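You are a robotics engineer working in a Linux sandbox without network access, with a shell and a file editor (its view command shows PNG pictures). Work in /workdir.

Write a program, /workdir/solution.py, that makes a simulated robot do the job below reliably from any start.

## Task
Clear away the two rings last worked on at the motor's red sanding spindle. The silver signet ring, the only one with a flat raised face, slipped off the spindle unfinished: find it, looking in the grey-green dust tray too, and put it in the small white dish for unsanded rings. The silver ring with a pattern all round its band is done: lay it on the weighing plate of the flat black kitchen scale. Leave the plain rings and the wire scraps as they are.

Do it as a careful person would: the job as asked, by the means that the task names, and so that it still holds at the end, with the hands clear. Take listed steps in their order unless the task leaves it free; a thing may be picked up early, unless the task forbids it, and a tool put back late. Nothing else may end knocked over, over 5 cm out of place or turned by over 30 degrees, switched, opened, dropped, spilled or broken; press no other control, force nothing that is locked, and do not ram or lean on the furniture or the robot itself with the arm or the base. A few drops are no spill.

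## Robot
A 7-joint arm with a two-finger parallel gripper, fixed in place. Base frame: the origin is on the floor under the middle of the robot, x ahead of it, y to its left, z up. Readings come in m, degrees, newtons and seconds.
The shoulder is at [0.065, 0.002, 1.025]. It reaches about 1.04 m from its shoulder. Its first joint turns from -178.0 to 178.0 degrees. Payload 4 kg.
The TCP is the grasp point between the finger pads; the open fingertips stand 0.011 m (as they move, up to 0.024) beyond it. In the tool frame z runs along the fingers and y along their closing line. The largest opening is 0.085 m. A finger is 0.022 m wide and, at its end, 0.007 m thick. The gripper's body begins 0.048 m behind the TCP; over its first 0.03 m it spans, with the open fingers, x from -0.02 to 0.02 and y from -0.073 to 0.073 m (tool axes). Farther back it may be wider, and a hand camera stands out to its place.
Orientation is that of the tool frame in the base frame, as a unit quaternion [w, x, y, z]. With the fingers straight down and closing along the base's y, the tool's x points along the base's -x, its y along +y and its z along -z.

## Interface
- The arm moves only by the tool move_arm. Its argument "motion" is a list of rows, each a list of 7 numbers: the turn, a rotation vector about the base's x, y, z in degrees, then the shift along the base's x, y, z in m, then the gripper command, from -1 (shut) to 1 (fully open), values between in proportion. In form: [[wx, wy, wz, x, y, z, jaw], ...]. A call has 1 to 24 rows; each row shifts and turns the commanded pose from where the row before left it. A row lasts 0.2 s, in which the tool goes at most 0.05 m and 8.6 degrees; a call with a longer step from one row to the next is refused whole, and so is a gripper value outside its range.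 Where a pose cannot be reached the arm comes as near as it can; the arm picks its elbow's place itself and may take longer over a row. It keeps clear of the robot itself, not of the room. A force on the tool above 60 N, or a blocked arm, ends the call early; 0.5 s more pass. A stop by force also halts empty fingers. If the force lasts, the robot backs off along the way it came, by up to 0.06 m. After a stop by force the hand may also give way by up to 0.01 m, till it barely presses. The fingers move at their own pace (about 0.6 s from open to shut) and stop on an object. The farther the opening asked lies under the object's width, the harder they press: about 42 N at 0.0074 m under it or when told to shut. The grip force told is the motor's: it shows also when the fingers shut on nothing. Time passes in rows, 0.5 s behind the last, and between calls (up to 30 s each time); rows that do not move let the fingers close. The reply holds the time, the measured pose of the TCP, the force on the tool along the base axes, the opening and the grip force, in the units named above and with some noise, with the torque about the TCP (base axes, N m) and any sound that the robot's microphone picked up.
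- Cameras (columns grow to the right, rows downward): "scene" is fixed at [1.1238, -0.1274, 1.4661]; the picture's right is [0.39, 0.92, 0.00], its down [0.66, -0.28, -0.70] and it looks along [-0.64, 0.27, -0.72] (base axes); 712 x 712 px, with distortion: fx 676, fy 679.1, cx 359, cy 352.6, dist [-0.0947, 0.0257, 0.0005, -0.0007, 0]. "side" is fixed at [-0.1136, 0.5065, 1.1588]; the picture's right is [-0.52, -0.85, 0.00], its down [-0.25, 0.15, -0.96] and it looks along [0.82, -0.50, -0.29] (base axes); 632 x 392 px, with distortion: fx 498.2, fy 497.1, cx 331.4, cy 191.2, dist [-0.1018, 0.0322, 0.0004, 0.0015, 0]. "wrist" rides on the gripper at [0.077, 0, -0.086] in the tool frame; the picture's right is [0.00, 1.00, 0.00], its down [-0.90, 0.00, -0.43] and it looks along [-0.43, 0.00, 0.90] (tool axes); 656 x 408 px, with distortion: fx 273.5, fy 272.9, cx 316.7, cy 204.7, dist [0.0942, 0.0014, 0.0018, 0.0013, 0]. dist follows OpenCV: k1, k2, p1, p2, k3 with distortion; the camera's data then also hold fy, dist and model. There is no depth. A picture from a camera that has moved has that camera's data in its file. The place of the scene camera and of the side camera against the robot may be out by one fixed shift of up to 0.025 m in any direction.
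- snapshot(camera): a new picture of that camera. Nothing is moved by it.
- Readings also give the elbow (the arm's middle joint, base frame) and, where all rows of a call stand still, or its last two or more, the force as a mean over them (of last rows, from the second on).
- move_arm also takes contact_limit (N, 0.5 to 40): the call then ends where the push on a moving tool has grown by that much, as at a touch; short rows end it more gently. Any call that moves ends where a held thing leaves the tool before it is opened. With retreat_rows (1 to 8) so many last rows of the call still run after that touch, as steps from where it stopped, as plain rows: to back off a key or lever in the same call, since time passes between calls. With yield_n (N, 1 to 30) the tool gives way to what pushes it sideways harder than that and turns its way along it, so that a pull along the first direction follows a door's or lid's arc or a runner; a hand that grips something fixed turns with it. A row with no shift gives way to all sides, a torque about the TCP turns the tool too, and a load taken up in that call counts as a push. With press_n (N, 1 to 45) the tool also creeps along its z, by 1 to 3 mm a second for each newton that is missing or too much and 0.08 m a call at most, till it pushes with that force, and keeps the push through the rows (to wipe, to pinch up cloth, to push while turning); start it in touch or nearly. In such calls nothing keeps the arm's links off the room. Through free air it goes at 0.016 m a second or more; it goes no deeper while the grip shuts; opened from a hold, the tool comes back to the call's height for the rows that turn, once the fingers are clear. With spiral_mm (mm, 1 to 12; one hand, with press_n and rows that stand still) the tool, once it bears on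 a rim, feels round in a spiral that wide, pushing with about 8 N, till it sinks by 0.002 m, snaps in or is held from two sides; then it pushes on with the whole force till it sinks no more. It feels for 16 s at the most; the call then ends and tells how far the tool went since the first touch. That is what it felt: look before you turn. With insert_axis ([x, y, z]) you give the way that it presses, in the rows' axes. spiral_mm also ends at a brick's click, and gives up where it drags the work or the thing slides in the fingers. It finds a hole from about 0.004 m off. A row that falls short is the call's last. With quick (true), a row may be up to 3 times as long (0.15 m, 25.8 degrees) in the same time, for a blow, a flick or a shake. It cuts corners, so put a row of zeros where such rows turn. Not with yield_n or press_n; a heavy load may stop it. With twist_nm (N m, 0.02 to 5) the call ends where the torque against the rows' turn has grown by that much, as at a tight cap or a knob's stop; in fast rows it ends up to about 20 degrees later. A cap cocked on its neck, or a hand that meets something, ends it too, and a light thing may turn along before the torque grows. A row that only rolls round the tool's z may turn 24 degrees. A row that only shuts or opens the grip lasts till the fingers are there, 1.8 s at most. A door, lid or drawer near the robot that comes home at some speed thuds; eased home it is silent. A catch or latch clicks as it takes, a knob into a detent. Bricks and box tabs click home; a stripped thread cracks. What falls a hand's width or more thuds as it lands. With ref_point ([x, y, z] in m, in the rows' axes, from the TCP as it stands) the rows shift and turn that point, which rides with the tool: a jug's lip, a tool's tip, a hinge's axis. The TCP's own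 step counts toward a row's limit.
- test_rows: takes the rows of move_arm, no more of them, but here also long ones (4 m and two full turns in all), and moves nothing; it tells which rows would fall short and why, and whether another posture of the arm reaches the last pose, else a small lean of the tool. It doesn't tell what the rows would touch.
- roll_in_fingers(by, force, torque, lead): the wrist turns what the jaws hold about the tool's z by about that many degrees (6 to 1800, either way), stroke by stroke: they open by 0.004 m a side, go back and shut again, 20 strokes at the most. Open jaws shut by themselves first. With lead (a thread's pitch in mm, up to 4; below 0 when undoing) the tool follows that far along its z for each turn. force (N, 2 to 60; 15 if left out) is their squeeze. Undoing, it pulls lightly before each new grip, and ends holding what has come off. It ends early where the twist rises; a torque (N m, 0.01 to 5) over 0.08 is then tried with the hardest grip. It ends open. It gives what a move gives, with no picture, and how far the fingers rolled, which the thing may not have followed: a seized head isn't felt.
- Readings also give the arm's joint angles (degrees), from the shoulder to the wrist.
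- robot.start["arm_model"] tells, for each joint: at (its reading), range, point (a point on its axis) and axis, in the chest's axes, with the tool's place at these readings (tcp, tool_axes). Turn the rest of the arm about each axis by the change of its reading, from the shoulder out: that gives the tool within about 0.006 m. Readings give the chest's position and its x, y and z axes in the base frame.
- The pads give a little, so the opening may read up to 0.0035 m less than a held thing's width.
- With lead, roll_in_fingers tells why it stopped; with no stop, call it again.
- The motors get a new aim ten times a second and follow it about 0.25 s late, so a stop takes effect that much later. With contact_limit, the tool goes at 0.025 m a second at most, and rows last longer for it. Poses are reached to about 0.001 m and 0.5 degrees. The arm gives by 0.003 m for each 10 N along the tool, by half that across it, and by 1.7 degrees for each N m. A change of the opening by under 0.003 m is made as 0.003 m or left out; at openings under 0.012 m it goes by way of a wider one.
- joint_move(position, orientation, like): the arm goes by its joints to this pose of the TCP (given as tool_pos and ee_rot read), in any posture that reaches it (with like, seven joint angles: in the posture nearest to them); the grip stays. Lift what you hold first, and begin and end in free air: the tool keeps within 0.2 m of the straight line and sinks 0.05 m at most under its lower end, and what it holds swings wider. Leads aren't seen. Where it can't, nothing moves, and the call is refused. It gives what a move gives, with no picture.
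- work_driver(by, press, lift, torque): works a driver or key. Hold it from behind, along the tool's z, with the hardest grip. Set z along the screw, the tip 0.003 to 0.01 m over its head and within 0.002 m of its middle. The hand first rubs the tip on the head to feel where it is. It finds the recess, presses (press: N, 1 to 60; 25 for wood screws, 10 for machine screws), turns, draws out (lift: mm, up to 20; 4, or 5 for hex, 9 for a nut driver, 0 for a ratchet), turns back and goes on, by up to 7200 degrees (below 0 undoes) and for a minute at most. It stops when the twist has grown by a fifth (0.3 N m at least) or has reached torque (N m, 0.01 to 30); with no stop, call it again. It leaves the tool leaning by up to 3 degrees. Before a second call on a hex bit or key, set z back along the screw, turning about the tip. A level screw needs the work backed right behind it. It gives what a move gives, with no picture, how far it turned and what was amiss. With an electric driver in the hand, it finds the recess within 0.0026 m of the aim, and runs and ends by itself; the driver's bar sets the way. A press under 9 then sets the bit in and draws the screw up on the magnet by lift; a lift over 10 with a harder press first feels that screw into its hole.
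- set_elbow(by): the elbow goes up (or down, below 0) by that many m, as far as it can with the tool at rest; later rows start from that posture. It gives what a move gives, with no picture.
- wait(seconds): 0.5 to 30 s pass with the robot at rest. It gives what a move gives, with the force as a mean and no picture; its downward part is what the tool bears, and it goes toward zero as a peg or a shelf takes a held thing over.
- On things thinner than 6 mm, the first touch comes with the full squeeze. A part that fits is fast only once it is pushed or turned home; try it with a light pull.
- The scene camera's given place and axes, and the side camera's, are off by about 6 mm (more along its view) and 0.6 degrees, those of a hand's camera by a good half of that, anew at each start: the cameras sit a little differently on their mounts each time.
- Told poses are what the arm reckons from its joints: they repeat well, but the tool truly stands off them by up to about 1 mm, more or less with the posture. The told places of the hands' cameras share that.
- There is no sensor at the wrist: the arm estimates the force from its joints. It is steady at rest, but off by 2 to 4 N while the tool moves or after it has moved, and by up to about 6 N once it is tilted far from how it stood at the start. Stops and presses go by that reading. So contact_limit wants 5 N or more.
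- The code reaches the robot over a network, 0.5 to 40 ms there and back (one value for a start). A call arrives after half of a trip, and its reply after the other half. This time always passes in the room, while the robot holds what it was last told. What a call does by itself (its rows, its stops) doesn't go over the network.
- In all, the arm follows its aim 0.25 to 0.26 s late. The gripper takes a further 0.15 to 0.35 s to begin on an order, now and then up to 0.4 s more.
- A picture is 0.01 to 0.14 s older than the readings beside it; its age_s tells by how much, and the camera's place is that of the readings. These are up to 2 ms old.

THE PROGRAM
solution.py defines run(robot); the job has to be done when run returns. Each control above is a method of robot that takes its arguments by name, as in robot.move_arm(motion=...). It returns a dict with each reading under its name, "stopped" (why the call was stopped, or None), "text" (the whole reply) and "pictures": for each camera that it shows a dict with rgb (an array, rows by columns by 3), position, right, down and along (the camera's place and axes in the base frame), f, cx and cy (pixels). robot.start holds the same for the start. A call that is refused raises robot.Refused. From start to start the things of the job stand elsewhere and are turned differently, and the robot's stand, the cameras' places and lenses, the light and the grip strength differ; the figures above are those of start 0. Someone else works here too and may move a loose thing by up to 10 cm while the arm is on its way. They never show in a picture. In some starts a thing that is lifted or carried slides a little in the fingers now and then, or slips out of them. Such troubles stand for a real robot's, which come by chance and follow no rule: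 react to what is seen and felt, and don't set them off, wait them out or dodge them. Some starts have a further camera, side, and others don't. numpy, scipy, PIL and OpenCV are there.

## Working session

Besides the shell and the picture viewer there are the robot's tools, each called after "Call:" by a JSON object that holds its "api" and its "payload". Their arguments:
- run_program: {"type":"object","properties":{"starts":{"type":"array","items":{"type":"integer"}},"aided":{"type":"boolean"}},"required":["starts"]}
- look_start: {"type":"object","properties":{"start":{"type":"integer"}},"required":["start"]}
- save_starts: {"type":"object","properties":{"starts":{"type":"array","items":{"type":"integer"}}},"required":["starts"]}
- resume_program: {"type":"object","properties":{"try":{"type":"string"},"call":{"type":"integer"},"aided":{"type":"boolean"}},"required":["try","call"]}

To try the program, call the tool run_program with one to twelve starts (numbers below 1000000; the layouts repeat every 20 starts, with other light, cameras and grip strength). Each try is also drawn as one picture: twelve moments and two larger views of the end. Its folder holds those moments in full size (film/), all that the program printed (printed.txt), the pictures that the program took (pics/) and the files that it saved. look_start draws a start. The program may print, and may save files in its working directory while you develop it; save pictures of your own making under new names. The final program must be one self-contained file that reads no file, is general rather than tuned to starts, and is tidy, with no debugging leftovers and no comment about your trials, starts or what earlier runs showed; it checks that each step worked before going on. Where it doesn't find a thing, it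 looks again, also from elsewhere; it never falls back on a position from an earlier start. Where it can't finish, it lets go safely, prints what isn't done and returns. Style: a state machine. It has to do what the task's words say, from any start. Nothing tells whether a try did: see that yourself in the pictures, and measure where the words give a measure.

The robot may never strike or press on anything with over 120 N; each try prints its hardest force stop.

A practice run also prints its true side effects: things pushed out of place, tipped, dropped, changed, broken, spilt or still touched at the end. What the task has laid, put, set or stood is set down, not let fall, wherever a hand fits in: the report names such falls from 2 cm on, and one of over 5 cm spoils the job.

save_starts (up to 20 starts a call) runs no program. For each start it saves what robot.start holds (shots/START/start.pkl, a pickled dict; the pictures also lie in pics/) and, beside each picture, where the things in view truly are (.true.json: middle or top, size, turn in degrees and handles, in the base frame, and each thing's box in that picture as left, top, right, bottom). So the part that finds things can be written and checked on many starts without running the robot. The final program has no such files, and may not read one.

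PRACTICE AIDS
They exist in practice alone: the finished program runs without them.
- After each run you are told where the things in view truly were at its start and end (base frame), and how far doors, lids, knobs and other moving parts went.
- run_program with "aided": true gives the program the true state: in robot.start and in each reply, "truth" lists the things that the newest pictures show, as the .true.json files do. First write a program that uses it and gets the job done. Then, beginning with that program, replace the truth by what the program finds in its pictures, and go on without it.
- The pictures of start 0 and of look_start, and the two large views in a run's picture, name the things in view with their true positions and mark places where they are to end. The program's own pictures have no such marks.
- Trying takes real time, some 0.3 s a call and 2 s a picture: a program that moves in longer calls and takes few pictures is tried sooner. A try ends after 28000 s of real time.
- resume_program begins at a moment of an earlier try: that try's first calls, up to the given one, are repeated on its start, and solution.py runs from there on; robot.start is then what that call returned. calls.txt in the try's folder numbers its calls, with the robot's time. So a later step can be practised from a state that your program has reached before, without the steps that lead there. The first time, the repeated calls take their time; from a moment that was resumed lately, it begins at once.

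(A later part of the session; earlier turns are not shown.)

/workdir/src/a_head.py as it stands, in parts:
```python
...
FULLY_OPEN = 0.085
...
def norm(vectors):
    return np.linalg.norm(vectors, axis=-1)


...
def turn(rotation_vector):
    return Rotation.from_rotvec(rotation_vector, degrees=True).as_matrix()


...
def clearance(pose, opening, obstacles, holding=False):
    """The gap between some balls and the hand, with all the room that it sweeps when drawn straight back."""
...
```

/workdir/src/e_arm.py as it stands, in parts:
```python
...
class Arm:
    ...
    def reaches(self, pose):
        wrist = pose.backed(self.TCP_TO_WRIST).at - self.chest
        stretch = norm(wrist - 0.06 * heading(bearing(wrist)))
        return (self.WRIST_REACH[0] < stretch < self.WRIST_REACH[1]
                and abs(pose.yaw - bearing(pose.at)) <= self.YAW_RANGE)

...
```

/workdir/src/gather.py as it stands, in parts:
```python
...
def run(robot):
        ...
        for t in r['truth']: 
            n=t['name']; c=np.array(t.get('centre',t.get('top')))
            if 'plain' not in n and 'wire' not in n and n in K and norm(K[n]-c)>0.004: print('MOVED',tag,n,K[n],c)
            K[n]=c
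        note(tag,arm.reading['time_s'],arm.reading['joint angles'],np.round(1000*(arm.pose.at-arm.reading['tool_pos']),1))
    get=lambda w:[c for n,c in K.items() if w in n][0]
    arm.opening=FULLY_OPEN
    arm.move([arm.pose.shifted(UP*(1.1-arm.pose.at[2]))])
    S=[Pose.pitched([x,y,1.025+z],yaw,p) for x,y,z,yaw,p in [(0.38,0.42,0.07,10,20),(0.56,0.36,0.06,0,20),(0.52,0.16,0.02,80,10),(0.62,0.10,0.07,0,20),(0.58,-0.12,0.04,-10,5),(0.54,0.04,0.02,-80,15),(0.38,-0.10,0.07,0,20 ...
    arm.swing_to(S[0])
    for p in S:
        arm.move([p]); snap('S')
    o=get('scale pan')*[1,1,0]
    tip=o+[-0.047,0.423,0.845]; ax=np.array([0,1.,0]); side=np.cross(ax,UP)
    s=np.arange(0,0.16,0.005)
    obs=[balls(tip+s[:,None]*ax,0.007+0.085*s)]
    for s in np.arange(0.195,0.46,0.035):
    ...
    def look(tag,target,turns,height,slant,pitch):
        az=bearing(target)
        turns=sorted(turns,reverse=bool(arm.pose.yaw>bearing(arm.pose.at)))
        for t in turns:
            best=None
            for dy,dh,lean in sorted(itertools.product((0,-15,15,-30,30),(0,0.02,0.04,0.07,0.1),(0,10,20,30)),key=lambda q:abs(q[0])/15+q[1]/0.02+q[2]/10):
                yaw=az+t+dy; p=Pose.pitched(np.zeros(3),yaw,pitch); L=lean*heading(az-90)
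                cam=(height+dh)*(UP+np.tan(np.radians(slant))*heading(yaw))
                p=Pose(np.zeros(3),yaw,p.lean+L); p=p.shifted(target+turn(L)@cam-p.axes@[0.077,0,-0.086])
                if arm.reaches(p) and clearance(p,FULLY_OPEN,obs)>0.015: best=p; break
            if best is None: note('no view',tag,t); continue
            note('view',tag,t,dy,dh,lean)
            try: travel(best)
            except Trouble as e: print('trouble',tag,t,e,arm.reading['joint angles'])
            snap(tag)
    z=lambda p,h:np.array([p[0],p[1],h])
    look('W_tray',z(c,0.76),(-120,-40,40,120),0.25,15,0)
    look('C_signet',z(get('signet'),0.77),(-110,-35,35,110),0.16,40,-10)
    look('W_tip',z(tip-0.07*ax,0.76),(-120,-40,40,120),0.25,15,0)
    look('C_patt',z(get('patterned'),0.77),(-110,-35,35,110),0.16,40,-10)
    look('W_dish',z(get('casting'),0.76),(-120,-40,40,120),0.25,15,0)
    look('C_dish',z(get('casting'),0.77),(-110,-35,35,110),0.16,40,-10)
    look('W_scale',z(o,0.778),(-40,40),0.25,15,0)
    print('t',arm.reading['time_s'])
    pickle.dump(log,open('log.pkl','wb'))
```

View /workdir/v/m.png

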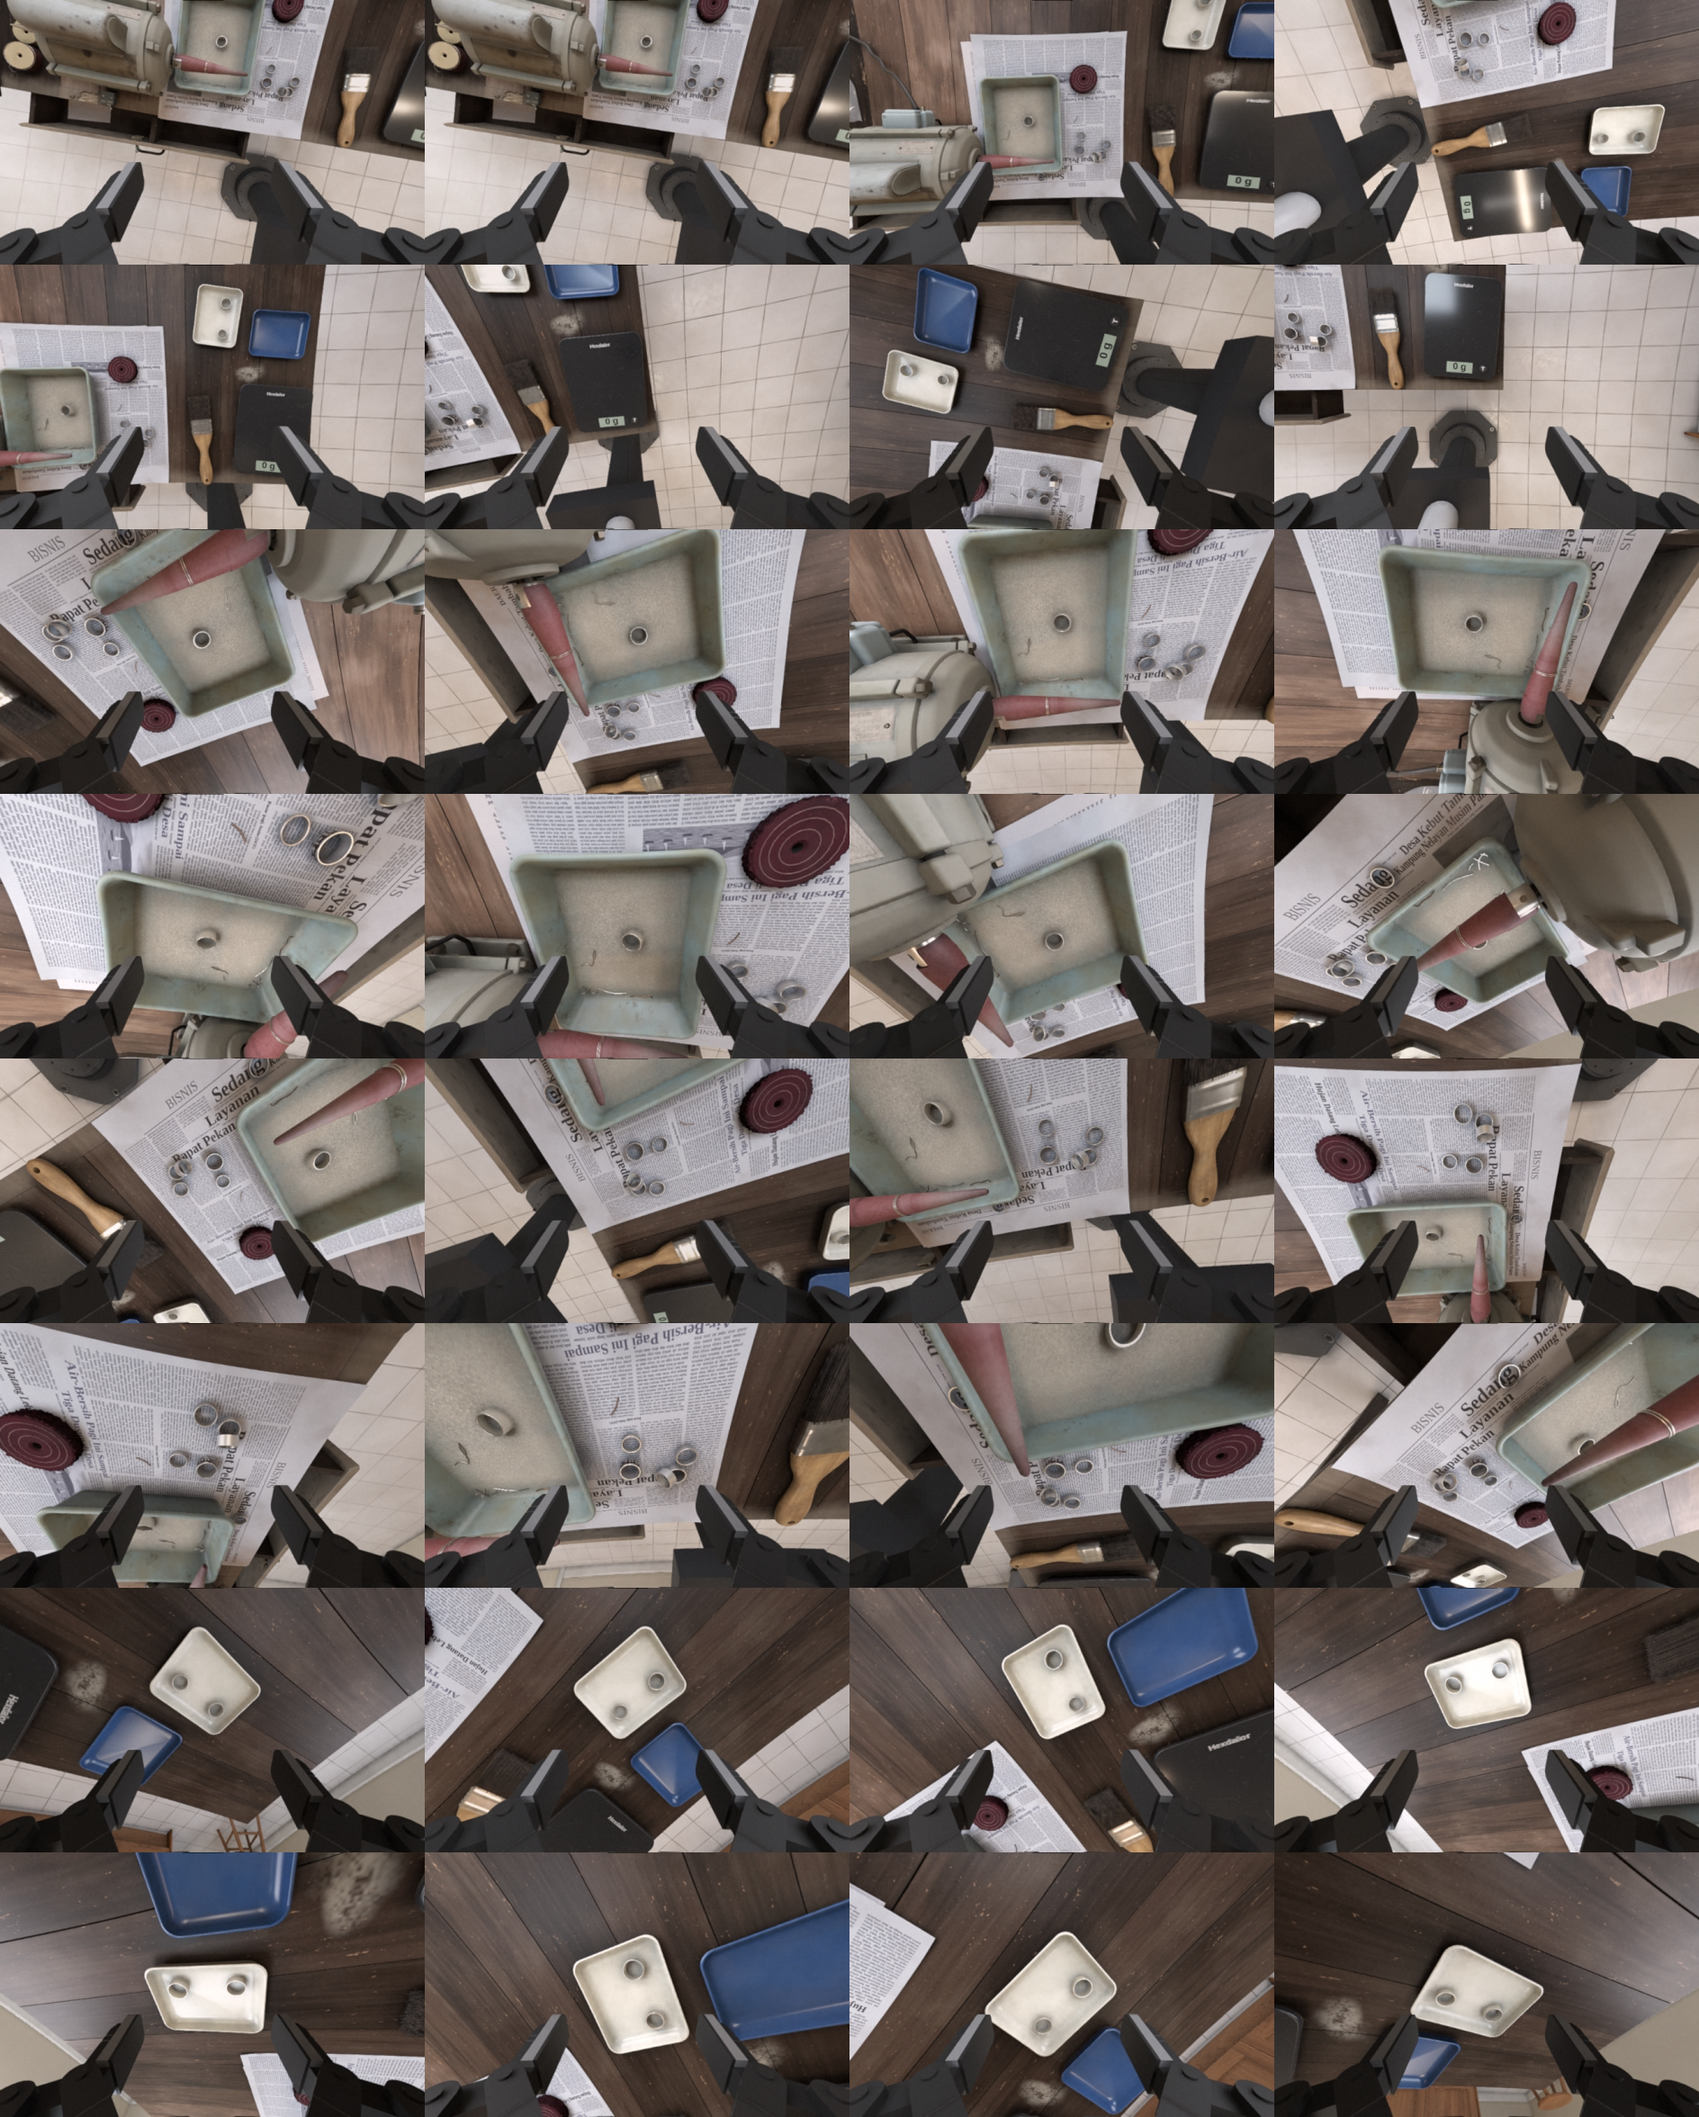

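```bash
cd /workdir/src && python3 - <<'E'
s=open('gather.py').read()
s=s.replace("[(0.38,0.42,0.07,10,20),(0.56,0.36,0.06,0,20),(0.52,0.16,0.02,80,10),(0.62,0.10,0.07,0,20),(0.58,-0.12,0.04,-10,5),(0.54,0.04,0.02,-80,15),(0.38,-0.10,0.07,0,20)]",
"[(0.44,0.44,0.07,10,15),(0.56,0.36,0.06,0,20),(0.52,0.22,0.03,80,20),(0.64,0.10,0.07,0,25),(0.56,-0.12,0.05,-10,10),(0.56,0.08,0.02,-80,15),(0.48,0.22,0.05,-20,5)]")
s=s.replace("if arm.reaches(p) and clearance(p,FULLY_OPEN,obs)>0.015: best=p; break",
"""ray=turn(L)@cam; u=np.clip((obs[:,:3]-target)@ray/(ray@ray),0,1); see=(norm(obs[:,:3]-target-u[:,None]*ray)-obs[:,3]).min()
                if arm.reaches(p) and clearance(p,FULLY_OPEN,obs)>0.015 and (see>0.01 or tag[0]=='W'): best=p; break""")
s=s.replace("(-110,-35,35,110)","(-100,-35,30,95)").replace("0.16,40,-10","0.15,38,-10")
open('gather.py','w').write(s)
E
cat a_head.py e_arm.py gather.py > ../solution.py
```

```text
(no output)
```

Call:
{"api": "run_program", "payload": {"starts": [101,102,104,105,106,107,111,112,114,116], "aided": true}}

```text
start 101: the program ran to its end; ended at 100 s after 68 calls; force stops 0; side effects: none; picture: runs/008_start101/film.png
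truly, at the start (base frame, m): large polished silver signet ring middle [0.489, 0.37, 0.77], turned -90.0 degrees; casting dish middle [0.715, 0.051, 0.769], turned -158.0 degrees; large patterned polished silver ring middle [0.38, 0.248, 0.767], turned -117.0 degrees; kitchen scale pan top [0.458, -0.111, 0.778], turned -94.0 degrees; sanding spindle middle [0.411, 0.418, 0.845], turned to 0.0 degrees (shut 0.0, open 360.0); brown wire scrap middle [0.395, 0.357, 0.765], turned -90.0 degrees; dust tray middle [0.479, 0.38, 0.783], turned -87.0 degrees; small narrow plain cast silver ring middle [0.352, 0.342, 0.764], turned -90.0 degrees; small narrow plain cast silver ring middle [0.453, 0.246, 0.765], turned -90.0 degrees; wire scrap middle [0.4, 0.399, 0.765], turned -90.0 degrees; mid-size wide plain polished silver ring middle [0.405, 0.209, 0.772], turned -167.0 degrees; upper newspaper sheet middle [0.49, 0.318, 0.761], its own corners [[0.293, 0.485, 0.761], [0.302, 0.141, 0.765], [0.687, 0.15, 0.764], [0.678, 0.495, 0.766]], 100% lying open; lower newspaper sheet middle [0.492, 0.34, 0.76], its own corners [[0.295, 0.491, 0.76], [0.319, 0.162, 0.76], [0.688, 0.189, 0.761], [0.664, 0.519, 0.761]], 100% lying open; brown wire scrap middle [0.493, 0.259, 0.762], turned -90.0 degrees; mid-size wide plain polished silver ring middle [0.406, 0.197, 0.766], turned 147.0 degrees; wire scrap middle [0.455, 0.428, 0.765], turned -90.0 degrees
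truly, at the end (base frame, m): large polished silver signet ring middle [0.489, 0.37, 0.77], turned -90.0 degrees; casting dish middle [0.715, 0.051, 0.769], turned -158.0 degrees; large patterned polished silver ring middle [0.38, 0.248, 0.767], turned -117.0 degrees; kitchen scale pan top [0.458, -0.111, 0.778], turned -94.0 degrees; kitchen scale middle [0.44, -0.11, 0.769], turned -94.0 degrees; kitchen scale tare button middle [0.35, -0.159, 0.779], slid to -0.0 (shut 0.0, open 0.002); paint brush middle [0.415, 0.055, 0.768], turned 6.0 degrees; dish for sanded rings middle [0.665, -0.115, 0.769], turned -95.0 degrees; large wide plain cast silver ring middle [0.68, 0.053, 0.769], turned -145.0 degrees; mid-size wide plain cast silver ring middle [0.432, 0.187, 0.765], turned -90.0 degrees; mid-size wide plain polished silver ring middle [0.406, 0.197, 0.766], turned 147.0 degrees; mid-size wide plain polished silver ring middle [0.405, 0.209, 0.772], turned -167.0 degrees; small narrow plain cast silver ring middle [0.739, 0.079, 0.768], turned 81.0 degrees; small narrow plain cast silver ring middle [0.453, 0.246, 0.765], turned -90.0 degrees; red polishing mop middle [0.585, 0.244, 0.769], turned -90.0 degrees
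truly, parts that move: sanding spindle turns from 0 (shut) to 360 (open) degrees: 0 at the start, 0 to 0 on the way, 0 at the end; motor switch turns from 0 (shut) to 50 (open) degrees: 0 at the start, 0 to 0 on the way, 0 at the end; kitchen scale tare button slides from 0 (shut) to 2 (open) mm: -0 at the start, -0 to -0 on the way, -0 at the end; table drawer slides from 0 (shut) to 330 (open) mm: 92 at the start, 92 to 92 on the way, 92 at the end
t 99.7

start 102: the program ran to its end; ended at 100 s after 68 calls; force stops 0; side effects: none; picture: runs/008_start102/film.png
truly, at the start (base frame, m): large polished silver signet ring middle [0.539, 0.32, 0.77], turned -90.0 degrees; casting dish middle [0.693, 0.006, 0.769], turned 70.0 degrees; large patterned polished silver ring middle [0.471, 0.214, 0.767], turned -47.0 degrees; kitchen scale pan top [0.508, -0.161, 0.778], turned -94.0 degrees; sanding spindle middle [0.461, 0.368, 0.845], turned to 0.0 degrees (shut 0.0, open 360.0); brown wire scrap middle [0.445, 0.307, 0.765], turned -90.0 degrees; small narrow plain cast silver ring middle [0.402, 0.292, 0.764], turned -90.0 degrees; wire scrap middle [0.45, 0.348, 0.765], turned -90.0 degrees; dust tray middle [0.529, 0.329, 0.783], turned -87.0 degrees; wire scrap middle [0.448, 0.385, 0.765], turned -90.0 degrees; wire scrap middle [0.505, 0.378, 0.765], turned -90.0 degrees; lower newspaper sheet middle [0.542, 0.29, 0.76], its own corners [[0.345, 0.441, 0.76], [0.37, 0.112, 0.76], [0.738, 0.139, 0.761], [0.714, 0.468, 0.761]], 100% lying open; upper newspaper sheet middle [0.54, 0.268, 0.761], its own corners [[0.343, 0.435, 0.761], [0.352, 0.091, 0.765], [0.737, 0.1, 0.764], [0.728, 0.445, 0.766]], 100% lying open; small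 narrow plain cast silver ring middle [0.503, 0.196, 0.765], turned -90.0 degrees; mid-size wide plain polished silver ring middle [0.455, 0.159, 0.772], turned -167.0 degrees; mid-size wide plain polished silver ring middle [0.456, 0.146, 0.766], turned 147.0 degrees
truly, at the end (base frame, m): large polished silver signet ring middle [0.539, 0.32, 0.77], turned -90.0 degrees; casting dish middle [0.693, 0.006, 0.769], turned 70.0 degrees; large patterned polished silver ring middle [0.471, 0.214, 0.767], turned -47.0 degrees; kitchen scale pan top [0.508, -0.161, 0.778], turned -94.0 degrees; kitchen scale middle [0.49, -0.16, 0.769], turned -94.0 degrees; kitchen scale tare button middle [0.4, -0.209, 0.779], slid to -0.0 (shut 0.0, open 0.002); paint brush middle [0.465, 0.005, 0.768], turned 6.0 degrees; dish for sanded rings middle [0.715, -0.165, 0.769], turned -95.0 degrees; small narrow plain cast silver ring middle [0.697, -0.031, 0.768], turned -51.0 degrees; large wide plain cast silver ring middle [0.718, 0.031, 0.769], turned 83.0 degrees; mid-size wide plain cast silver ring middle [0.482, 0.137, 0.765], turned -90.0 degrees; mid-size wide plain polished silver ring middle [0.456, 0.146, 0.766], turned 147.0 degrees; mid-size wide plain polished silver ring middle [0.455, 0.159, 0.772], turned -167.0 degrees; small narrow plain cast silver ring middle [0.503, 0.196, 0.765], turned -90.0 degrees; red polishing mop middle [0.635, 0.194, 0.769], turned -90.0 degrees
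truly, parts that move: sanding spindle turns from 0 (shut) to 360 (open) degrees: 0 at the start, 0 to 0 on the way, 0 at the end; motor switch turns from 0 (shut) to 50 (open) degrees: 0 at the start, 0 to 0 on the way, 0 at the end; lock bolt slides from 0 (shut) to 14 (open) mm: -0 at the start, -0 to -0 on the way, -0 at the end; table drawer slides from 0 (shut) to 330 (open) mm: 92 at the start, 92 to 92 on the way, 92 at the end; drawer key turns from 0 (shut) to 90 (open) degrees: -0 at the start, -0 to -0 on the way, -0 at the end; kitchen scale tare button slides from 0 (shut) to 2 (open) mm: -0 at the start, -0 to -0 on the way, -0 at the end
t 100.3

start 104: the program ran to its end; ended at 100 s after 68 calls; force stops 0; side effects: none; picture: runs/008_start104/film.png
truly, at the start (base frame, m): large polished silver signet ring middle [0.539, 0.37, 0.77], turned -90.0 degrees; casting dish middle [0.774, 0.055, 0.769], turned -13.0 degrees; large patterned polished silver ring middle [0.451, 0.251, 0.767], turned 104.0 degrees; kitchen scale pan top [0.508, -0.111, 0.778], turned -94.0 degrees; sanding spindle middle [0.461, 0.418, 0.845], turned to 0.0 degrees (shut 0.0, open 360.0); small narrow plain cast silver ring middle [0.402, 0.342, 0.764], turned -90.0 degrees; brown wire scrap middle [0.445, 0.357, 0.765], turned -90.0 degrees; wire scrap middle [0.45, 0.398, 0.765], turned -90.0 degrees; wire scrap middle [0.448, 0.435, 0.765], turned -90.0 degrees; lock bolt middle [0.277, 0.546, 0.721], slid to -0.0 (shut 0.0, open 0.014); drawer key middle [0.246, 0.546, 0.708], turned to -0.0 degrees (shut 0.0, open 90.0); wire scrap middle [0.505, 0.428, 0.765], turned -90.0 degrees; mid-size wide plain polished silver ring middle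 [0.455, 0.209, 0.772], turned -167.0 degrees; dust tray middle [0.529, 0.379, 0.783], turned -87.0 degrees; mid-size wide plain polished silver ring middle [0.456, 0.196, 0.766], turned 147.0 degrees; small narrow plain cast silver ring middle [0.503, 0.246, 0.765], turned -90.0 degrees
truly, at the end (base frame, m): large polished silver signet ring middle [0.539, 0.37, 0.77], turned -90.0 degrees; casting dish middle [0.774, 0.055, 0.769], turned -13.0 degrees; large patterned polished silver ring middle [0.451, 0.251, 0.767], turned 104.0 degrees; kitchen scale pan top [0.508, -0.111, 0.778], turned -94.0 degrees; kitchen scale middle [0.49, -0.11, 0.769], turned -94.0 degrees; kitchen scale tare button middle [0.4, -0.159, 0.779], slid to -0.0 (shut 0.0, open 0.002); paint brush middle [0.465, 0.055, 0.768], turned 6.0 degrees; dish for sanded rings middle [0.715, -0.115, 0.769], turned -95.0 degrees; small narrow plain cast silver ring middle [0.738, 0.046, 0.768], turned -134.0 degrees; mid-size wide plain cast silver ring middle [0.482, 0.187, 0.765], turned -90.0 degrees; mid-size wide plain polished silver ring middle [0.456, 0.196, 0.766], turned 147.0 degrees; mid-size wide plain polished silver ring middle [0.455, 0.209, 0.772], turned -167.0 degrees; large wide plain cast silver ring middle [0.802, 0.033, 0.769], turned 0.0 degrees; small narrow plain cast silver ring middle [0.503, 0.246, 0.765], turned -90.0 degrees; red polishing mop middle [0.635, 0.244, 0.769], turned -90.0 degrees
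truly, parts that move: sanding spindle turns from 0 (shut) to 360 (open) degrees: 0 at the start, 0 to 0 on the way, 0 at the end; lock bolt slides from 0 (shut) to 14 (open) mm: -0 at the start, -0 to -0 on the way, -0 at the end; drawer key turns from 0 (shut) to 90 (open) degrees: -0 at the start, -0 to -0 on the way, -0 at the end; kitchen scale tare button slides from 0 (shut) to 2 (open) mm: -0 at the start, -0 to -0 on the way, -0 at the end
t 99.7

start 105: the program ran to its end; ended at 102 s after 68 calls; force stops 0; side effects: none; picture: runs/008_start105/film.png
truly, at the start (base frame, m): large polished silver signet ring middle [0.539, 0.32, 0.77], turned -90.0 degrees; casting dish middle [0.761, -0.002, 0.769], turned 33.0 degrees; large patterned polished silver ring middle [0.457, 0.206, 0.767], turned -130.0 degrees; kitchen scale pan top [0.508, -0.161, 0.778], turned -94.0 degrees; sanding spindle middle [0.461, 0.368, 0.845], turned to 0.0 degrees (shut 0.0, open 360.0); small narrow plain cast silver ring middle [0.402, 0.292, 0.764], turned -90.0 degrees; brown wire scrap middle [0.445, 0.307, 0.765], turned -90.0 degrees; wire scrap middle [0.45, 0.348, 0.765], turned -90.0 degrees; mid-size wide plain polished silver ring middle [0.455, 0.159, 0.772], turned -167.0 degrees; wire scrap middle [0.448, 0.385, 0.765], turned -90.0 degrees; mid-size wide plain polished silver ring middle [0.456, 0.146, 0.766], turned 147.0 degrees; dust tray middle [0.529, 0.329, 0.783], turned -87.0 degrees; small narrow plain cast silver ring middle [0.503, 0.196, 0.765], turned -90.0 degrees; wire scrap middle [0.505, 0.378, 0.765], turned -90.0 degrees; mid-size wide plain cast silver ring middle [0.482, 0.137, 0.765], turned -90.0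 degrees; upper newspaper sheet middle [0.54, 0.268, 0.761], its own corners [[0.343, 0.435, 0.761], [0.352, 0.091, 0.765], [0.737, 0.1, 0.764], [0.728, 0.445, 0.766]], 100% lying open
truly, at the end (base frame, m): large polished silver signet ring middle [0.539, 0.32, 0.77], turned -90.0 degrees; casting dish middle [0.761, -0.002, 0.769], turned 33.0 degrees; large patterned polished silver ring middle [0.457, 0.206, 0.767], turned -130.0 degrees; kitchen scale pan top [0.508, -0.161, 0.778], turned -94.0 degrees; kitchen scale middle [0.49, -0.16, 0.769], turned -94.0 degrees; kitchen scale tare button middle [0.4, -0.209, 0.779], slid to -0.0 (shut 0.0, open 0.002); paint brush middle [0.465, 0.005, 0.768], turned 6.0 degrees; dish for sanded rings middle [0.715, -0.165, 0.769], turned -95.0 degrees; small narrow plain cast silver ring middle [0.742, -0.034, 0.768], turned -88.0 degrees; mid-size wide plain cast silver ring middle [0.482, 0.137, 0.765], turned -90.0 degrees; mid-size wide plain polished silver ring middle [0.456, 0.146, 0.766], turned 147.0 degrees; mid-size wide plain polished silver ring middle [0.455, 0.159, 0.772], turned -167.0 degrees; large wide plain cast silver ring middle [0.796, 0.002, 0.769], turned 46.0 degrees; small narrow plain cast silver ring middle [0.503, 0.196, 0.765], turned -90.0 degrees; red polishing mop middle [0.635, 0.194, 0.769], turned -90.0 degrees
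truly, parts that move: sanding spindle turns from 0 (shut) to 360 (open) degrees: 0 at the start, 0 to 0 on the way, 0 at the end; motor switch turns from 0 (shut) to 50 (open) degrees: 0 at the start, 0 to 0 on the way, 0 at the end; lock bolt slides from 0 (shut) to 14 (open) mm: -0 at the start, -0 to -0 on the way, -0 at the end; table drawer slides from 0 (shut) to 330 (open) mm: 92 at the start, 92 to 92 on the way, 92 at the end; drawer key turns from 0 (shut) to 90 (open) degrees: -0 at the start, -0 to -0 on the way, -0 at the end; kitchen scale tare button slides from 0 (shut) to 2 (open) mm: -0 at the start, -0 to -0 on the way, -0 at the end
t 101.9

start 106: the program ran to its end; ended at 101 s after 68 calls; force stops 0; side effects: none; picture: runs/008_start106/film.png
truly, at the start (base frame, m): large polished silver signet ring middle [0.489, 0.37, 0.77], turned -90.0 degrees; casting dish middle [0.722, 0.068, 0.769], turned -83.0 degrees; large patterned polished silver ring middle [0.394, 0.255, 0.767], turned 7.0 degrees; kitchen scale pan top [0.458, -0.111, 0.778], turned -94.0 degrees; sanding spindle middle [0.411, 0.418, 0.845], turned to 0.0 degrees (shut 0.0, open 360.0); small narrow plain cast silver ring middle [0.352, 0.342, 0.764], turned -90.0 degrees; brown wire scrap middle [0.395, 0.357, 0.765], turned -90.0 degrees; wire scrap middle [0.4, 0.398, 0.765], turned -90.0 degrees; wire scrap middle [0.398, 0.435, 0.765], turned -90.0 degrees; wire scrap middle [0.455, 0.428, 0.765], turned -90.0 degrees; dust tray middle [0.479, 0.379, 0.783], turned -87.0 degrees; mid-size wide plain polished silver ring middle [0.405, 0.209, 0.772], turned -167.0 degrees; motor switch middle [0.299, 0.599, 0.768], turned to 0.0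 degrees (shut 0.0, open 50.0); small narrow plain cast silver ring middle [0.453, 0.246, 0.765], turned -90.0 degrees; mid-size wide plain polished silver ring middle [0.406, 0.196, 0.766], turned 147.0 degrees; lock bolt middle [0.227, 0.546, 0.721], slid to -0.0 (shut 0.0, open 0.014)
truly, at the end (base frame, m): large polished silver signet ring middle [0.489, 0.37, 0.77], turned -90.0 degrees; casting dish middle [0.722, 0.068, 0.769], turned -83.0 degrees; large patterned polished silver ring middle [0.394, 0.255, 0.767], turned 7.0 degrees; kitchen scale pan top [0.458, -0.111, 0.778], turned -94.0 degrees; kitchen scale middle [0.44, -0.11, 0.769], turned -94.0 degrees; kitchen scale tare button middle [0.35, -0.159, 0.779], slid to -0.0 (shut 0.0, open 0.002); paint brush middle [0.415, 0.055, 0.768], turned 6.0 degrees; dish for sanded rings middle [0.665, -0.115, 0.769], turned -95.0 degrees; large wide plain cast silver ring middle [0.711, 0.034, 0.769], turned -70.0 degrees; mid-size wide plain cast silver ring middle [0.432, 0.187, 0.765], turned -90.0 degrees; mid-size wide plain polished silver ring middle [0.406, 0.196, 0.766], turned 147.0 degrees; mid-size wide plain polished silver ring middle [0.405, 0.209, 0.772], turned -167.0 degrees; small narrow plain cast silver ring middle [0.702, 0.099, 0.768], turned 156.0 degrees; small narrow plain cast silver ring middle [0.453, 0.246, 0.765], turned -90.0 degrees; red polishing mop middle [0.585, 0.244, 0.769], turned -90.0 degrees
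truly, parts that move: sanding spindle turns from 0 (shut) to 360 (open) degrees: 0 at the start, 0 to 0 on the way, 0 at the end; motor switch turns from 0 (shut) to 50 (open) degrees: 0 at the start, 0 to 0 on the way, 0 at the end; lock bolt slides from 0 (shut) to 14 (open) mm: -0 at the start, -0 to -0 on the way, -0 at the end; kitchen scale tare button slides from 0 (shut) to 2 (open) mm: -0 at the start, -0 to -0 on the way, -0 at the end; table drawer slides from 0 (shut) to 330 (open) mm: 92 at the start, 92 to 92 on the way, 92 at the end
t 101.2

start 107: the program ran to its end; ended at 101 s after 68 calls; force stops 0; side effects: none; picture: runs/008_start107/film.png
truly, at the start (base frame, m): large polished silver signet ring middle [0.539, 0.32, 0.77], turned -90.0 degrees; casting dish middle [0.69, -0.028, 0.769], turned -175.0 degrees; large patterned polished silver ring middle [0.455, 0.198, 0.767], turned 61.0 degrees; kitchen scale pan top [0.508, -0.161, 0.778], turned -94.0 degrees; paint brush middle [0.465, 0.005, 0.768], turned 6.0 degrees; large wide plain cast silver ring middle [0.657, -0.016, 0.769], turned -162.0 degrees; mid-size wide plain cast silver ring middle [0.482, 0.137, 0.765], turned -90.0 degrees; kitchen scale middle [0.49, -0.16, 0.769], turned -94.0 degrees; mid-size wide plain polished silver ring middle [0.456, 0.147, 0.766], turned 147.0 degrees; small narrow plain cast silver ring middle [0.721, -0.008, 0.768], turned 64.0 degrees; mid-size wide plain polished silver ring middle [0.455, 0.159, 0.772], turned -167.0 degrees; small narrow plain cast silver ring middle [0.503, 0.196, 0.765], turned -90.0 degrees; red polishing mop middle [0.635, 0.194, 0.769], turned -90.0 degrees; brown wire scrap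 middle [0.543, 0.209, 0.762], turned -90.0 degrees; dish for sanded rings middle [0.715, -0.165, 0.769], turned -95.0 degrees; kitchen scale tare button middle [0.4, -0.209, 0.779], slid to -0.0 (shut 0.0, open 0.002)
truly, at the end (base frame, m): large polished silver signet ring middle [0.539, 0.32, 0.77], turned -90.0 degrees; casting dish middle [0.69, -0.028, 0.769], turned -175.0 degrees; large patterned polished silver ring middle [0.455, 0.198, 0.767], turned 61.0 degrees; kitchen scale pan top [0.508, -0.161, 0.778], turned -94.0 degrees; kitchen scale middle [0.49, -0.16, 0.769], turned -94.0 degrees; kitchen scale tare button middle [0.4, -0.209, 0.779], slid to -0.0 (shut 0.0, open 0.002); paint brush middle [0.465, 0.005, 0.768], turned 6.0 degrees; large wide plain cast silver ring middle [0.657, -0.016, 0.769], turned -162.0 degrees; dish for sanded rings middle [0.715, -0.165, 0.769], turned -95.0 degrees; small narrow plain cast silver ring middle [0.721, -0.008, 0.768], turned 64.0 degrees; mid-size wide plain cast silver ring middle [0.482, 0.137, 0.765], turned -90.0 degrees; mid-size wide plain polished silver ring middle [0.456, 0.147, 0.766], turned 147.0 degrees; mid-size wide plain polished silver ring middle [0.455, 0.159, 0.772], turned -167.0 degrees; small narrow plain cast silver ring middle [0.503, 0.196, 0.765], turned -90.0 degrees; red polishing mop middle [0.635, 0.194, 0.769], turned -90.0 degrees
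truly, parts that move: kitchen scale tare button slides from 0 (shut) to 2 (open) mm: -0 at the start, -0 to -0 on the way, -0 at the end; sanding spindle turns from 0 (shut) to 360 (open) degrees: 0 at the start, 0 to 0 on the way, 0 at the end; table drawer slides from 0 (shut) to 330 (open) mm: 92 at the start, 92 to 92 on the way, 92 at the end; lock bolt slides from 0 (shut) to 14 (open) mm: -0 at the start, -0 to -0 on the way, -0 at the end
t 100.7

start 111: the program ran to its end; ended at 97 s after 68 calls; force stops 0; side effects: none; picture: runs/008_start111/film.png
truly, at the start (base frame, m): large polished silver signet ring middle [0.589, 0.37, 0.77], turned -90.0 degrees; casting dish middle [0.799, 0.042, 0.769], turned -90.0 degrees; large patterned polished silver ring middle [0.52, 0.25, 0.767], turned -90.0 degrees; kitchen scale pan top [0.558, -0.111, 0.778], turned -94.0 degrees; kitchen scale middle [0.54, -0.11, 0.769], turned -94.0 degrees; kitchen scale tare button middle [0.45, -0.159, 0.779], slid to -0.0 (shut 0.0, open 0.002); paint brush middle [0.515, 0.055, 0.768], turned 6.0 degrees; dish for sanded rings middle [0.765, -0.115, 0.769], turned -95.0 degrees; large wide plain cast silver ring middle [0.784, 0.01, 0.769], turned -77.0 degrees; mid-size wide plain cast silver ring middle [0.532, 0.187, 0.765], turned -90.0 degrees; mid-size wide plain polished silver ring middle [0.506, 0.197, 0.766], turned 147.0 degrees; small narrow plain cast silver ring middle [0.782, 0.075, 0.768], turned 149.0 degrees; mid-size wide plain polished silver ring middle [0.505, 0.209, 0.772], turned -167.0 degrees; small narrow plain cast silver ring middle [0.553, 0.246, 0.765], turned -90.0 degrees; brown wire scrap middle [0.593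, 0.259, 0.762], turned -90.0 degrees
truly, at the end (base frame, m): large polished silver signet ring middle [0.589, 0.37, 0.77], turned -90.0 degrees; casting dish middle [0.799, 0.042, 0.769], turned -90.0 degrees; large patterned polished silver ring middle [0.52, 0.25, 0.767], turned -90.0 degrees; kitchen scale pan top [0.558, -0.111, 0.778], turned -94.0 degrees; kitchen scale middle [0.54, -0.11, 0.769], turned -94.0 degrees; kitchen scale tare button middle [0.45, -0.159, 0.779], slid to -0.0 (shut 0.0, open 0.002); paint brush middle [0.515, 0.055, 0.768], turned 6.0 degrees; dish for sanded rings middle [0.765, -0.115, 0.769], turned -95.0 degrees; large wide plain cast silver ring middle [0.784, 0.01, 0.769], turned -77.0 degrees; small narrow plain cast silver ring middle [0.782, 0.075, 0.768], turned 149.0 degrees; mid-size wide plain cast silver ring middle [0.532, 0.187, 0.765], turned -90.0 degrees; mid-size wide plain polished silver ring middle [0.506, 0.197, 0.766], turned 147.0 degrees; mid-size wide plain polished silver ring middle [0.505, 0.209, 0.772], turned -167.0 degrees; small narrow plain cast silver ring middle [0.553, 0.246, 0.765], turned -90.0 degrees; brown wire scrap middle [0.593, 0.259, 0.762], turned -90.0 degrees; red polishing mop middle [0.685, 0.244, 0.769], turned -90.0 degrees
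truly, parts that move: kitchen scale tare button slides from 0 (shut) to 2 (open) mm: -0 at the start, -0 to -0 on the way, -0 at the end; sanding spindle turns from 0 (shut) to 360 (open) degrees: 0 at the start, 0 to 0 on the way, 0 at the end; lock bolt slides from 0 (shut) to 14 (open) mm: -0 at the start, -0 to -0 on the way, -0 at the end
t 97.1

start 112: the program ran to its end; ended at 97 s after 68 calls; force stops 0; side effects: none; picture: runs/008_start112/film.png
truly, at the start (base frame, m): large polished silver signet ring middle [0.489, 0.37, 0.77], turned -90.0 degrees; casting dish middle [0.701, 0.029, 0.769], turned -14.0 degrees; large patterned polished silver ring middle [0.42, 0.25, 0.767], turned -90.0 degrees; kitchen scale pan top [0.458, -0.111, 0.778], turned -94.0 degrees; kitchen scale middle [0.44, -0.11, 0.769], turned -94.0 degrees; dish for sanded rings middle [0.665, -0.115, 0.769], turned -95.0 degrees; small narrow plain cast silver ring middle [0.665, 0.02, 0.768], turned -135.0 degrees; paint brush middle [0.415, 0.055, 0.768], turned 6.0 degrees; kitchen scale tare button middle [0.35, -0.159, 0.779], slid to -0.0 (shut 0.0, open 0.002); large wide plain cast silver ring middle [0.728, 0.006, 0.769], turned -1.0 degrees; mid-size wide plain cast silver ring middle [0.432, 0.187, 0.765], turned -90.0 degrees; mid-size wide plain polished silver ring middle [0.406, 0.197, 0.766], turned 147.0 degrees; mid-size wide plain polished silver ring middle [0.405, 0.209, 0.772], turned -167.0 degrees; red polishing mop middle [0.585, 0.244, 0.769], turned -90.0 degrees; small narrow plain cast silver ring middle [0.453, 0.246, 0.765], turned -90.0 degrees; brown wire scrap middle [0.493, 0.259, 0.762], turned -90.0 degrees
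truly, at the end (base frame, m): large polished silver signet ring middle [0.489, 0.37, 0.77], turned -90.0 degrees; casting dish middle [0.701, 0.029, 0.769], turned -14.0 degrees; large patterned polished silver ring middle [0.42, 0.25, 0.767], turned -90.0 degrees; kitchen scale pan top [0.458, -0.111, 0.778], turned -94.0 degrees; kitchen scale middle [0.44, -0.11, 0.769], turned -94.0 degrees; kitchen scale tare button middle [0.35, -0.159, 0.779], slid to -0.0 (shut 0.0, open 0.002); paint brush middle [0.415, 0.055, 0.768], turned 6.0 degrees; dish for sanded rings middle [0.665, -0.115, 0.769], turned -95.0 degrees; small narrow plain cast silver ring middle [0.665, 0.02, 0.768], turned -135.0 degrees; mid-size wide plain cast silver ring middle [0.432, 0.187, 0.765], turned -90.0 degrees; large wide plain cast silver ring middle [0.728, 0.006, 0.769], turned -1.0 degrees; mid-size wide plain polished silver ring middle [0.406, 0.197, 0.766], turned 147.0 degrees; mid-size wide plain polished silver ring middle [0.405, 0.209, 0.772], turned -167.0 degrees; small narrow plain cast silver ring middle [0.453, 0.246, 0.765], turned -90.0 degrees; brown wire scrap middle [0.493, 0.259, 0.762], turned -90.0 degrees; red polishing mop middle [0.585, 0.244, 0.769], turned -90.0 degrees
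truly, parts that move: kitchen scale tare button slides from 0 (shut) to 2 (open) mm: -0 at the start, -0 to -0 on the way, -0 at the end; sanding spindle turns from 0 (shut) to 360 (open) degrees: 0 at the start, 0 to 0 on the way, 0 at the end; table drawer slides from 0 (shut) to 330 (open) mm: 92 at the start, 92 to 92 on the way, 92 at the end
t 96.6

start 114: the program ran to its end; ended at 101 s after 68 calls; force stops 0; side effects: none; picture: runs/008_start114/film.png
truly, at the start (base frame, m): large polished silver signet ring middle [0.589, 0.42, 0.77], turned -90.0 degrees; casting dish middle [0.801, 0.106, 0.769], turned 105.0 degrees; large patterned polished silver ring middle [0.52, 0.3, 0.767], turned -90.0 degrees; kitchen scale pan top [0.558, -0.061, 0.778], turned -94.0 degrees; kitchen scale middle [0.54, -0.06, 0.769], turned -94.0 degrees; kitchen scale tare button middle [0.45, -0.109, 0.779], slid to -0.0 (shut 0.0, open 0.002); paint brush middle [0.515, 0.105, 0.768], turned 6.0 degrees; mid-size wide plain cast silver ring middle [0.532, 0.237, 0.765], turned -90.0 degrees; mid-size wide plain polished silver ring middle [0.506, 0.247, 0.766], turned 147.0 degrees; mid-size wide plain polished silver ring middle [0.505, 0.259, 0.772], turned -167.0 degrees; dish for sanded rings middle [0.765, -0.065, 0.769], turned -95.0 degrees; small narrow plain cast silver ring middle [0.553, 0.296, 0.765], turned -90.0 degrees; brown wire scrap middle [0.593, 0.309, 0.762], turned -90.0 degrees; small narrow plain cast silver ring middle [0.826, 0.078, 0.768], turned -16.0 degrees; large wide plain cast silver ring middle [0.808, 0.141, 0.769], turned 118.0 degrees; red polishing mop middle [0.685, 0.294, 0.769], turned -90.0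 degrees
truly, at the end (base frame, m): large polished silver signet ring middle [0.589, 0.42, 0.77], turned -90.0 degrees; casting dish middle [0.801, 0.106, 0.769], turned 105.0 degrees; large patterned polished silver ring middle [0.52, 0.3, 0.767], turned -90.0 degrees; kitchen scale pan top [0.558, -0.061, 0.778], turned -94.0 degrees; kitchen scale middle [0.54, -0.06, 0.769], turned -94.0 degrees; kitchen scale tare button middle [0.45, -0.109, 0.779], slid to -0.0 (shut 0.0, open 0.002); paint brush middle [0.515, 0.105, 0.768], turned 6.0 degrees; dish for sanded rings middle [0.765, -0.065, 0.769], turned -95.0 degrees; mid-size wide plain cast silver ring middle [0.532, 0.237, 0.765], turned -90.0 degrees; small narrow plain cast silver ring middle [0.826, 0.078, 0.768], turned -16.0 degrees; mid-size wide plain polished silver ring middle [0.506, 0.247, 0.766], turned 147.0 degrees; mid-size wide plain polished silver ring middle [0.505, 0.259, 0.772], turned -167.0 degrees; large wide plain cast silver ring middle [0.808, 0.141, 0.769], turned 118.0 degrees; small narrow plain cast silver ring middle [0.553, 0.296, 0.765], turned -90.0 degrees; red polishing mop middle [0.685, 0.294, 0.769], turned -90.0 degrees
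truly, parts that move: kitchen scale tare button slides from 0 (shut) to 2 (open) mm: -0 at the start, -0 to -0 on the way, -0 at the end; sanding spindle turns from 0 (shut) to 360 (open) degrees: 0 at the start, 0 to 0 on the way, 0 at the end; lock bolt slides from 0 (shut) to 14 (open) mm: -0 at the start, -0 to -0 on the way, -0 at the end; table drawer slides from 0 (shut) to 330 (open) mm: 92 at the start, 92 to 92 on the way, 92 at the end
t 100.7

start 116: the program ran to its end; ended at 99 s after 68 calls; force stops 0; side effects: none; picture: runs/008_start116/film.png
truly, at the start (base frame, m): large polished silver signet ring middle [0.539, 0.42, 0.77], turned -90.0 degrees; casting dish middle [0.757, 0.084, 0.769], turned 14.0 degrees; large patterned polished silver ring middle [0.47, 0.3, 0.767], turned -90.0 degrees; kitchen scale pan top [0.508, -0.061, 0.778], turned -94.0 degrees; sanding spindle middle [0.461, 0.468, 0.845], turned to 0.0 degrees (shut 0.0, open 360.0); small narrow plain cast silver ring middle [0.402, 0.392, 0.764], turned -90.0 degrees; mid-size wide plain polished silver ring middle [0.455, 0.259, 0.772], turned -167.0 degrees; mid-size wide plain polished silver ring middle [0.456, 0.247, 0.766], turned 147.0 degrees; small narrow plain cast silver ring middle [0.503, 0.296, 0.765], turned -90.0 degrees; mid-size wide plain cast silver ring middle [0.482, 0.237, 0.765], turned -90.0 degrees; wire scrap middle [0.505, 0.478, 0.765], turned -90.0 degrees; dust tray middle [0.529, 0.429, 0.783], turned -87.0 degrees; lock bolt middle [0.277, 0.596, 0.721], slid to -0.0 (shut 0.0, open 0.014); upper newspaper sheet middle [0.54, 0.368, 0.761], its own corners [[0.343, 0.535, 0.761], [0.352, 0.191, 0.765],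 [0.737, 0.2, 0.764], [0.728, 0.545, 0.766]], 100% lying open; lower newspaper sheet middle [0.542, 0.39, 0.76], its own corners [[0.345, 0.541, 0.76], [0.369, 0.212, 0.76], [0.738, 0.239, 0.761], [0.714, 0.569, 0.761]], 100% lying open; drawer key middle [0.246, 0.596, 0.708], turned to -0.0 degrees (shut 0.0, open 90.0)
truly, at the end (base frame, m): large polished silver signet ring middle [0.539, 0.42, 0.77], turned -90.0 degrees; casting dish middle [0.757, 0.084, 0.769], turned 14.0 degrees; large patterned polished silver ring middle [0.47, 0.3, 0.767], turned -90.0 degrees; kitchen scale pan top [0.508, -0.061, 0.778], turned -94.0 degrees; kitchen scale middle [0.49, -0.06, 0.769], turned -94.0 degrees; kitchen scale tare button middle [0.4, -0.109, 0.779], slid to -0.0 (shut 0.0, open 0.002); paint brush middle [0.465, 0.105, 0.768], turned 6.0 degrees; dish for sanded rings middle [0.715, -0.065, 0.769], turned -95.0 degrees; small narrow plain cast silver ring middle [0.729, 0.059, 0.768], turned -107.0 degrees; mid-size wide plain cast silver ring middle [0.482, 0.237, 0.765], turned -90.0 degrees; mid-size wide plain polished silver ring middle [0.456, 0.247, 0.766], turned 147.0 degrees; large wide plain cast silver ring middle [0.792, 0.077, 0.769], turned 27.0 degrees; mid-size wide plain polished silver ring middle [0.455, 0.259, 0.772], turned -167.0 degrees; small narrow plain cast silver ring middle [0.503, 0.296, 0.765], turned -90.0 degrees; red polishing mop middle [0.635, 0.294, 0.769], turned -90.0 degrees
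truly, parts that move: sanding spindle turns from 0 (shut) to 360 (open) degrees: 0 at the start, 0 to 0 on the way, 0 at the end; lock bolt slides from 0 (shut) to 14 (open) mm: -0 at the start, -0 to -0 on the way, -0 at the end; drawer key turns from 0 (shut) to 90 (open) degrees: -0 at the start, -0 to -0 on the way, -0 at the end; motor switch turns from 0 (shut) to 50 (open) degrees: 0 at the start, 0 to 0 on the way, 0 at the end; kitchen scale tare button slides from 0 (shut) to 2 (open) mm: -0 at the start, -0 to -0 on the way, -0 at the end; table drawer slides from 0 (shut) to 330 (open) mm: 92 at the start, 92 to 92 on the way, 92 at the end
t 99.1
```

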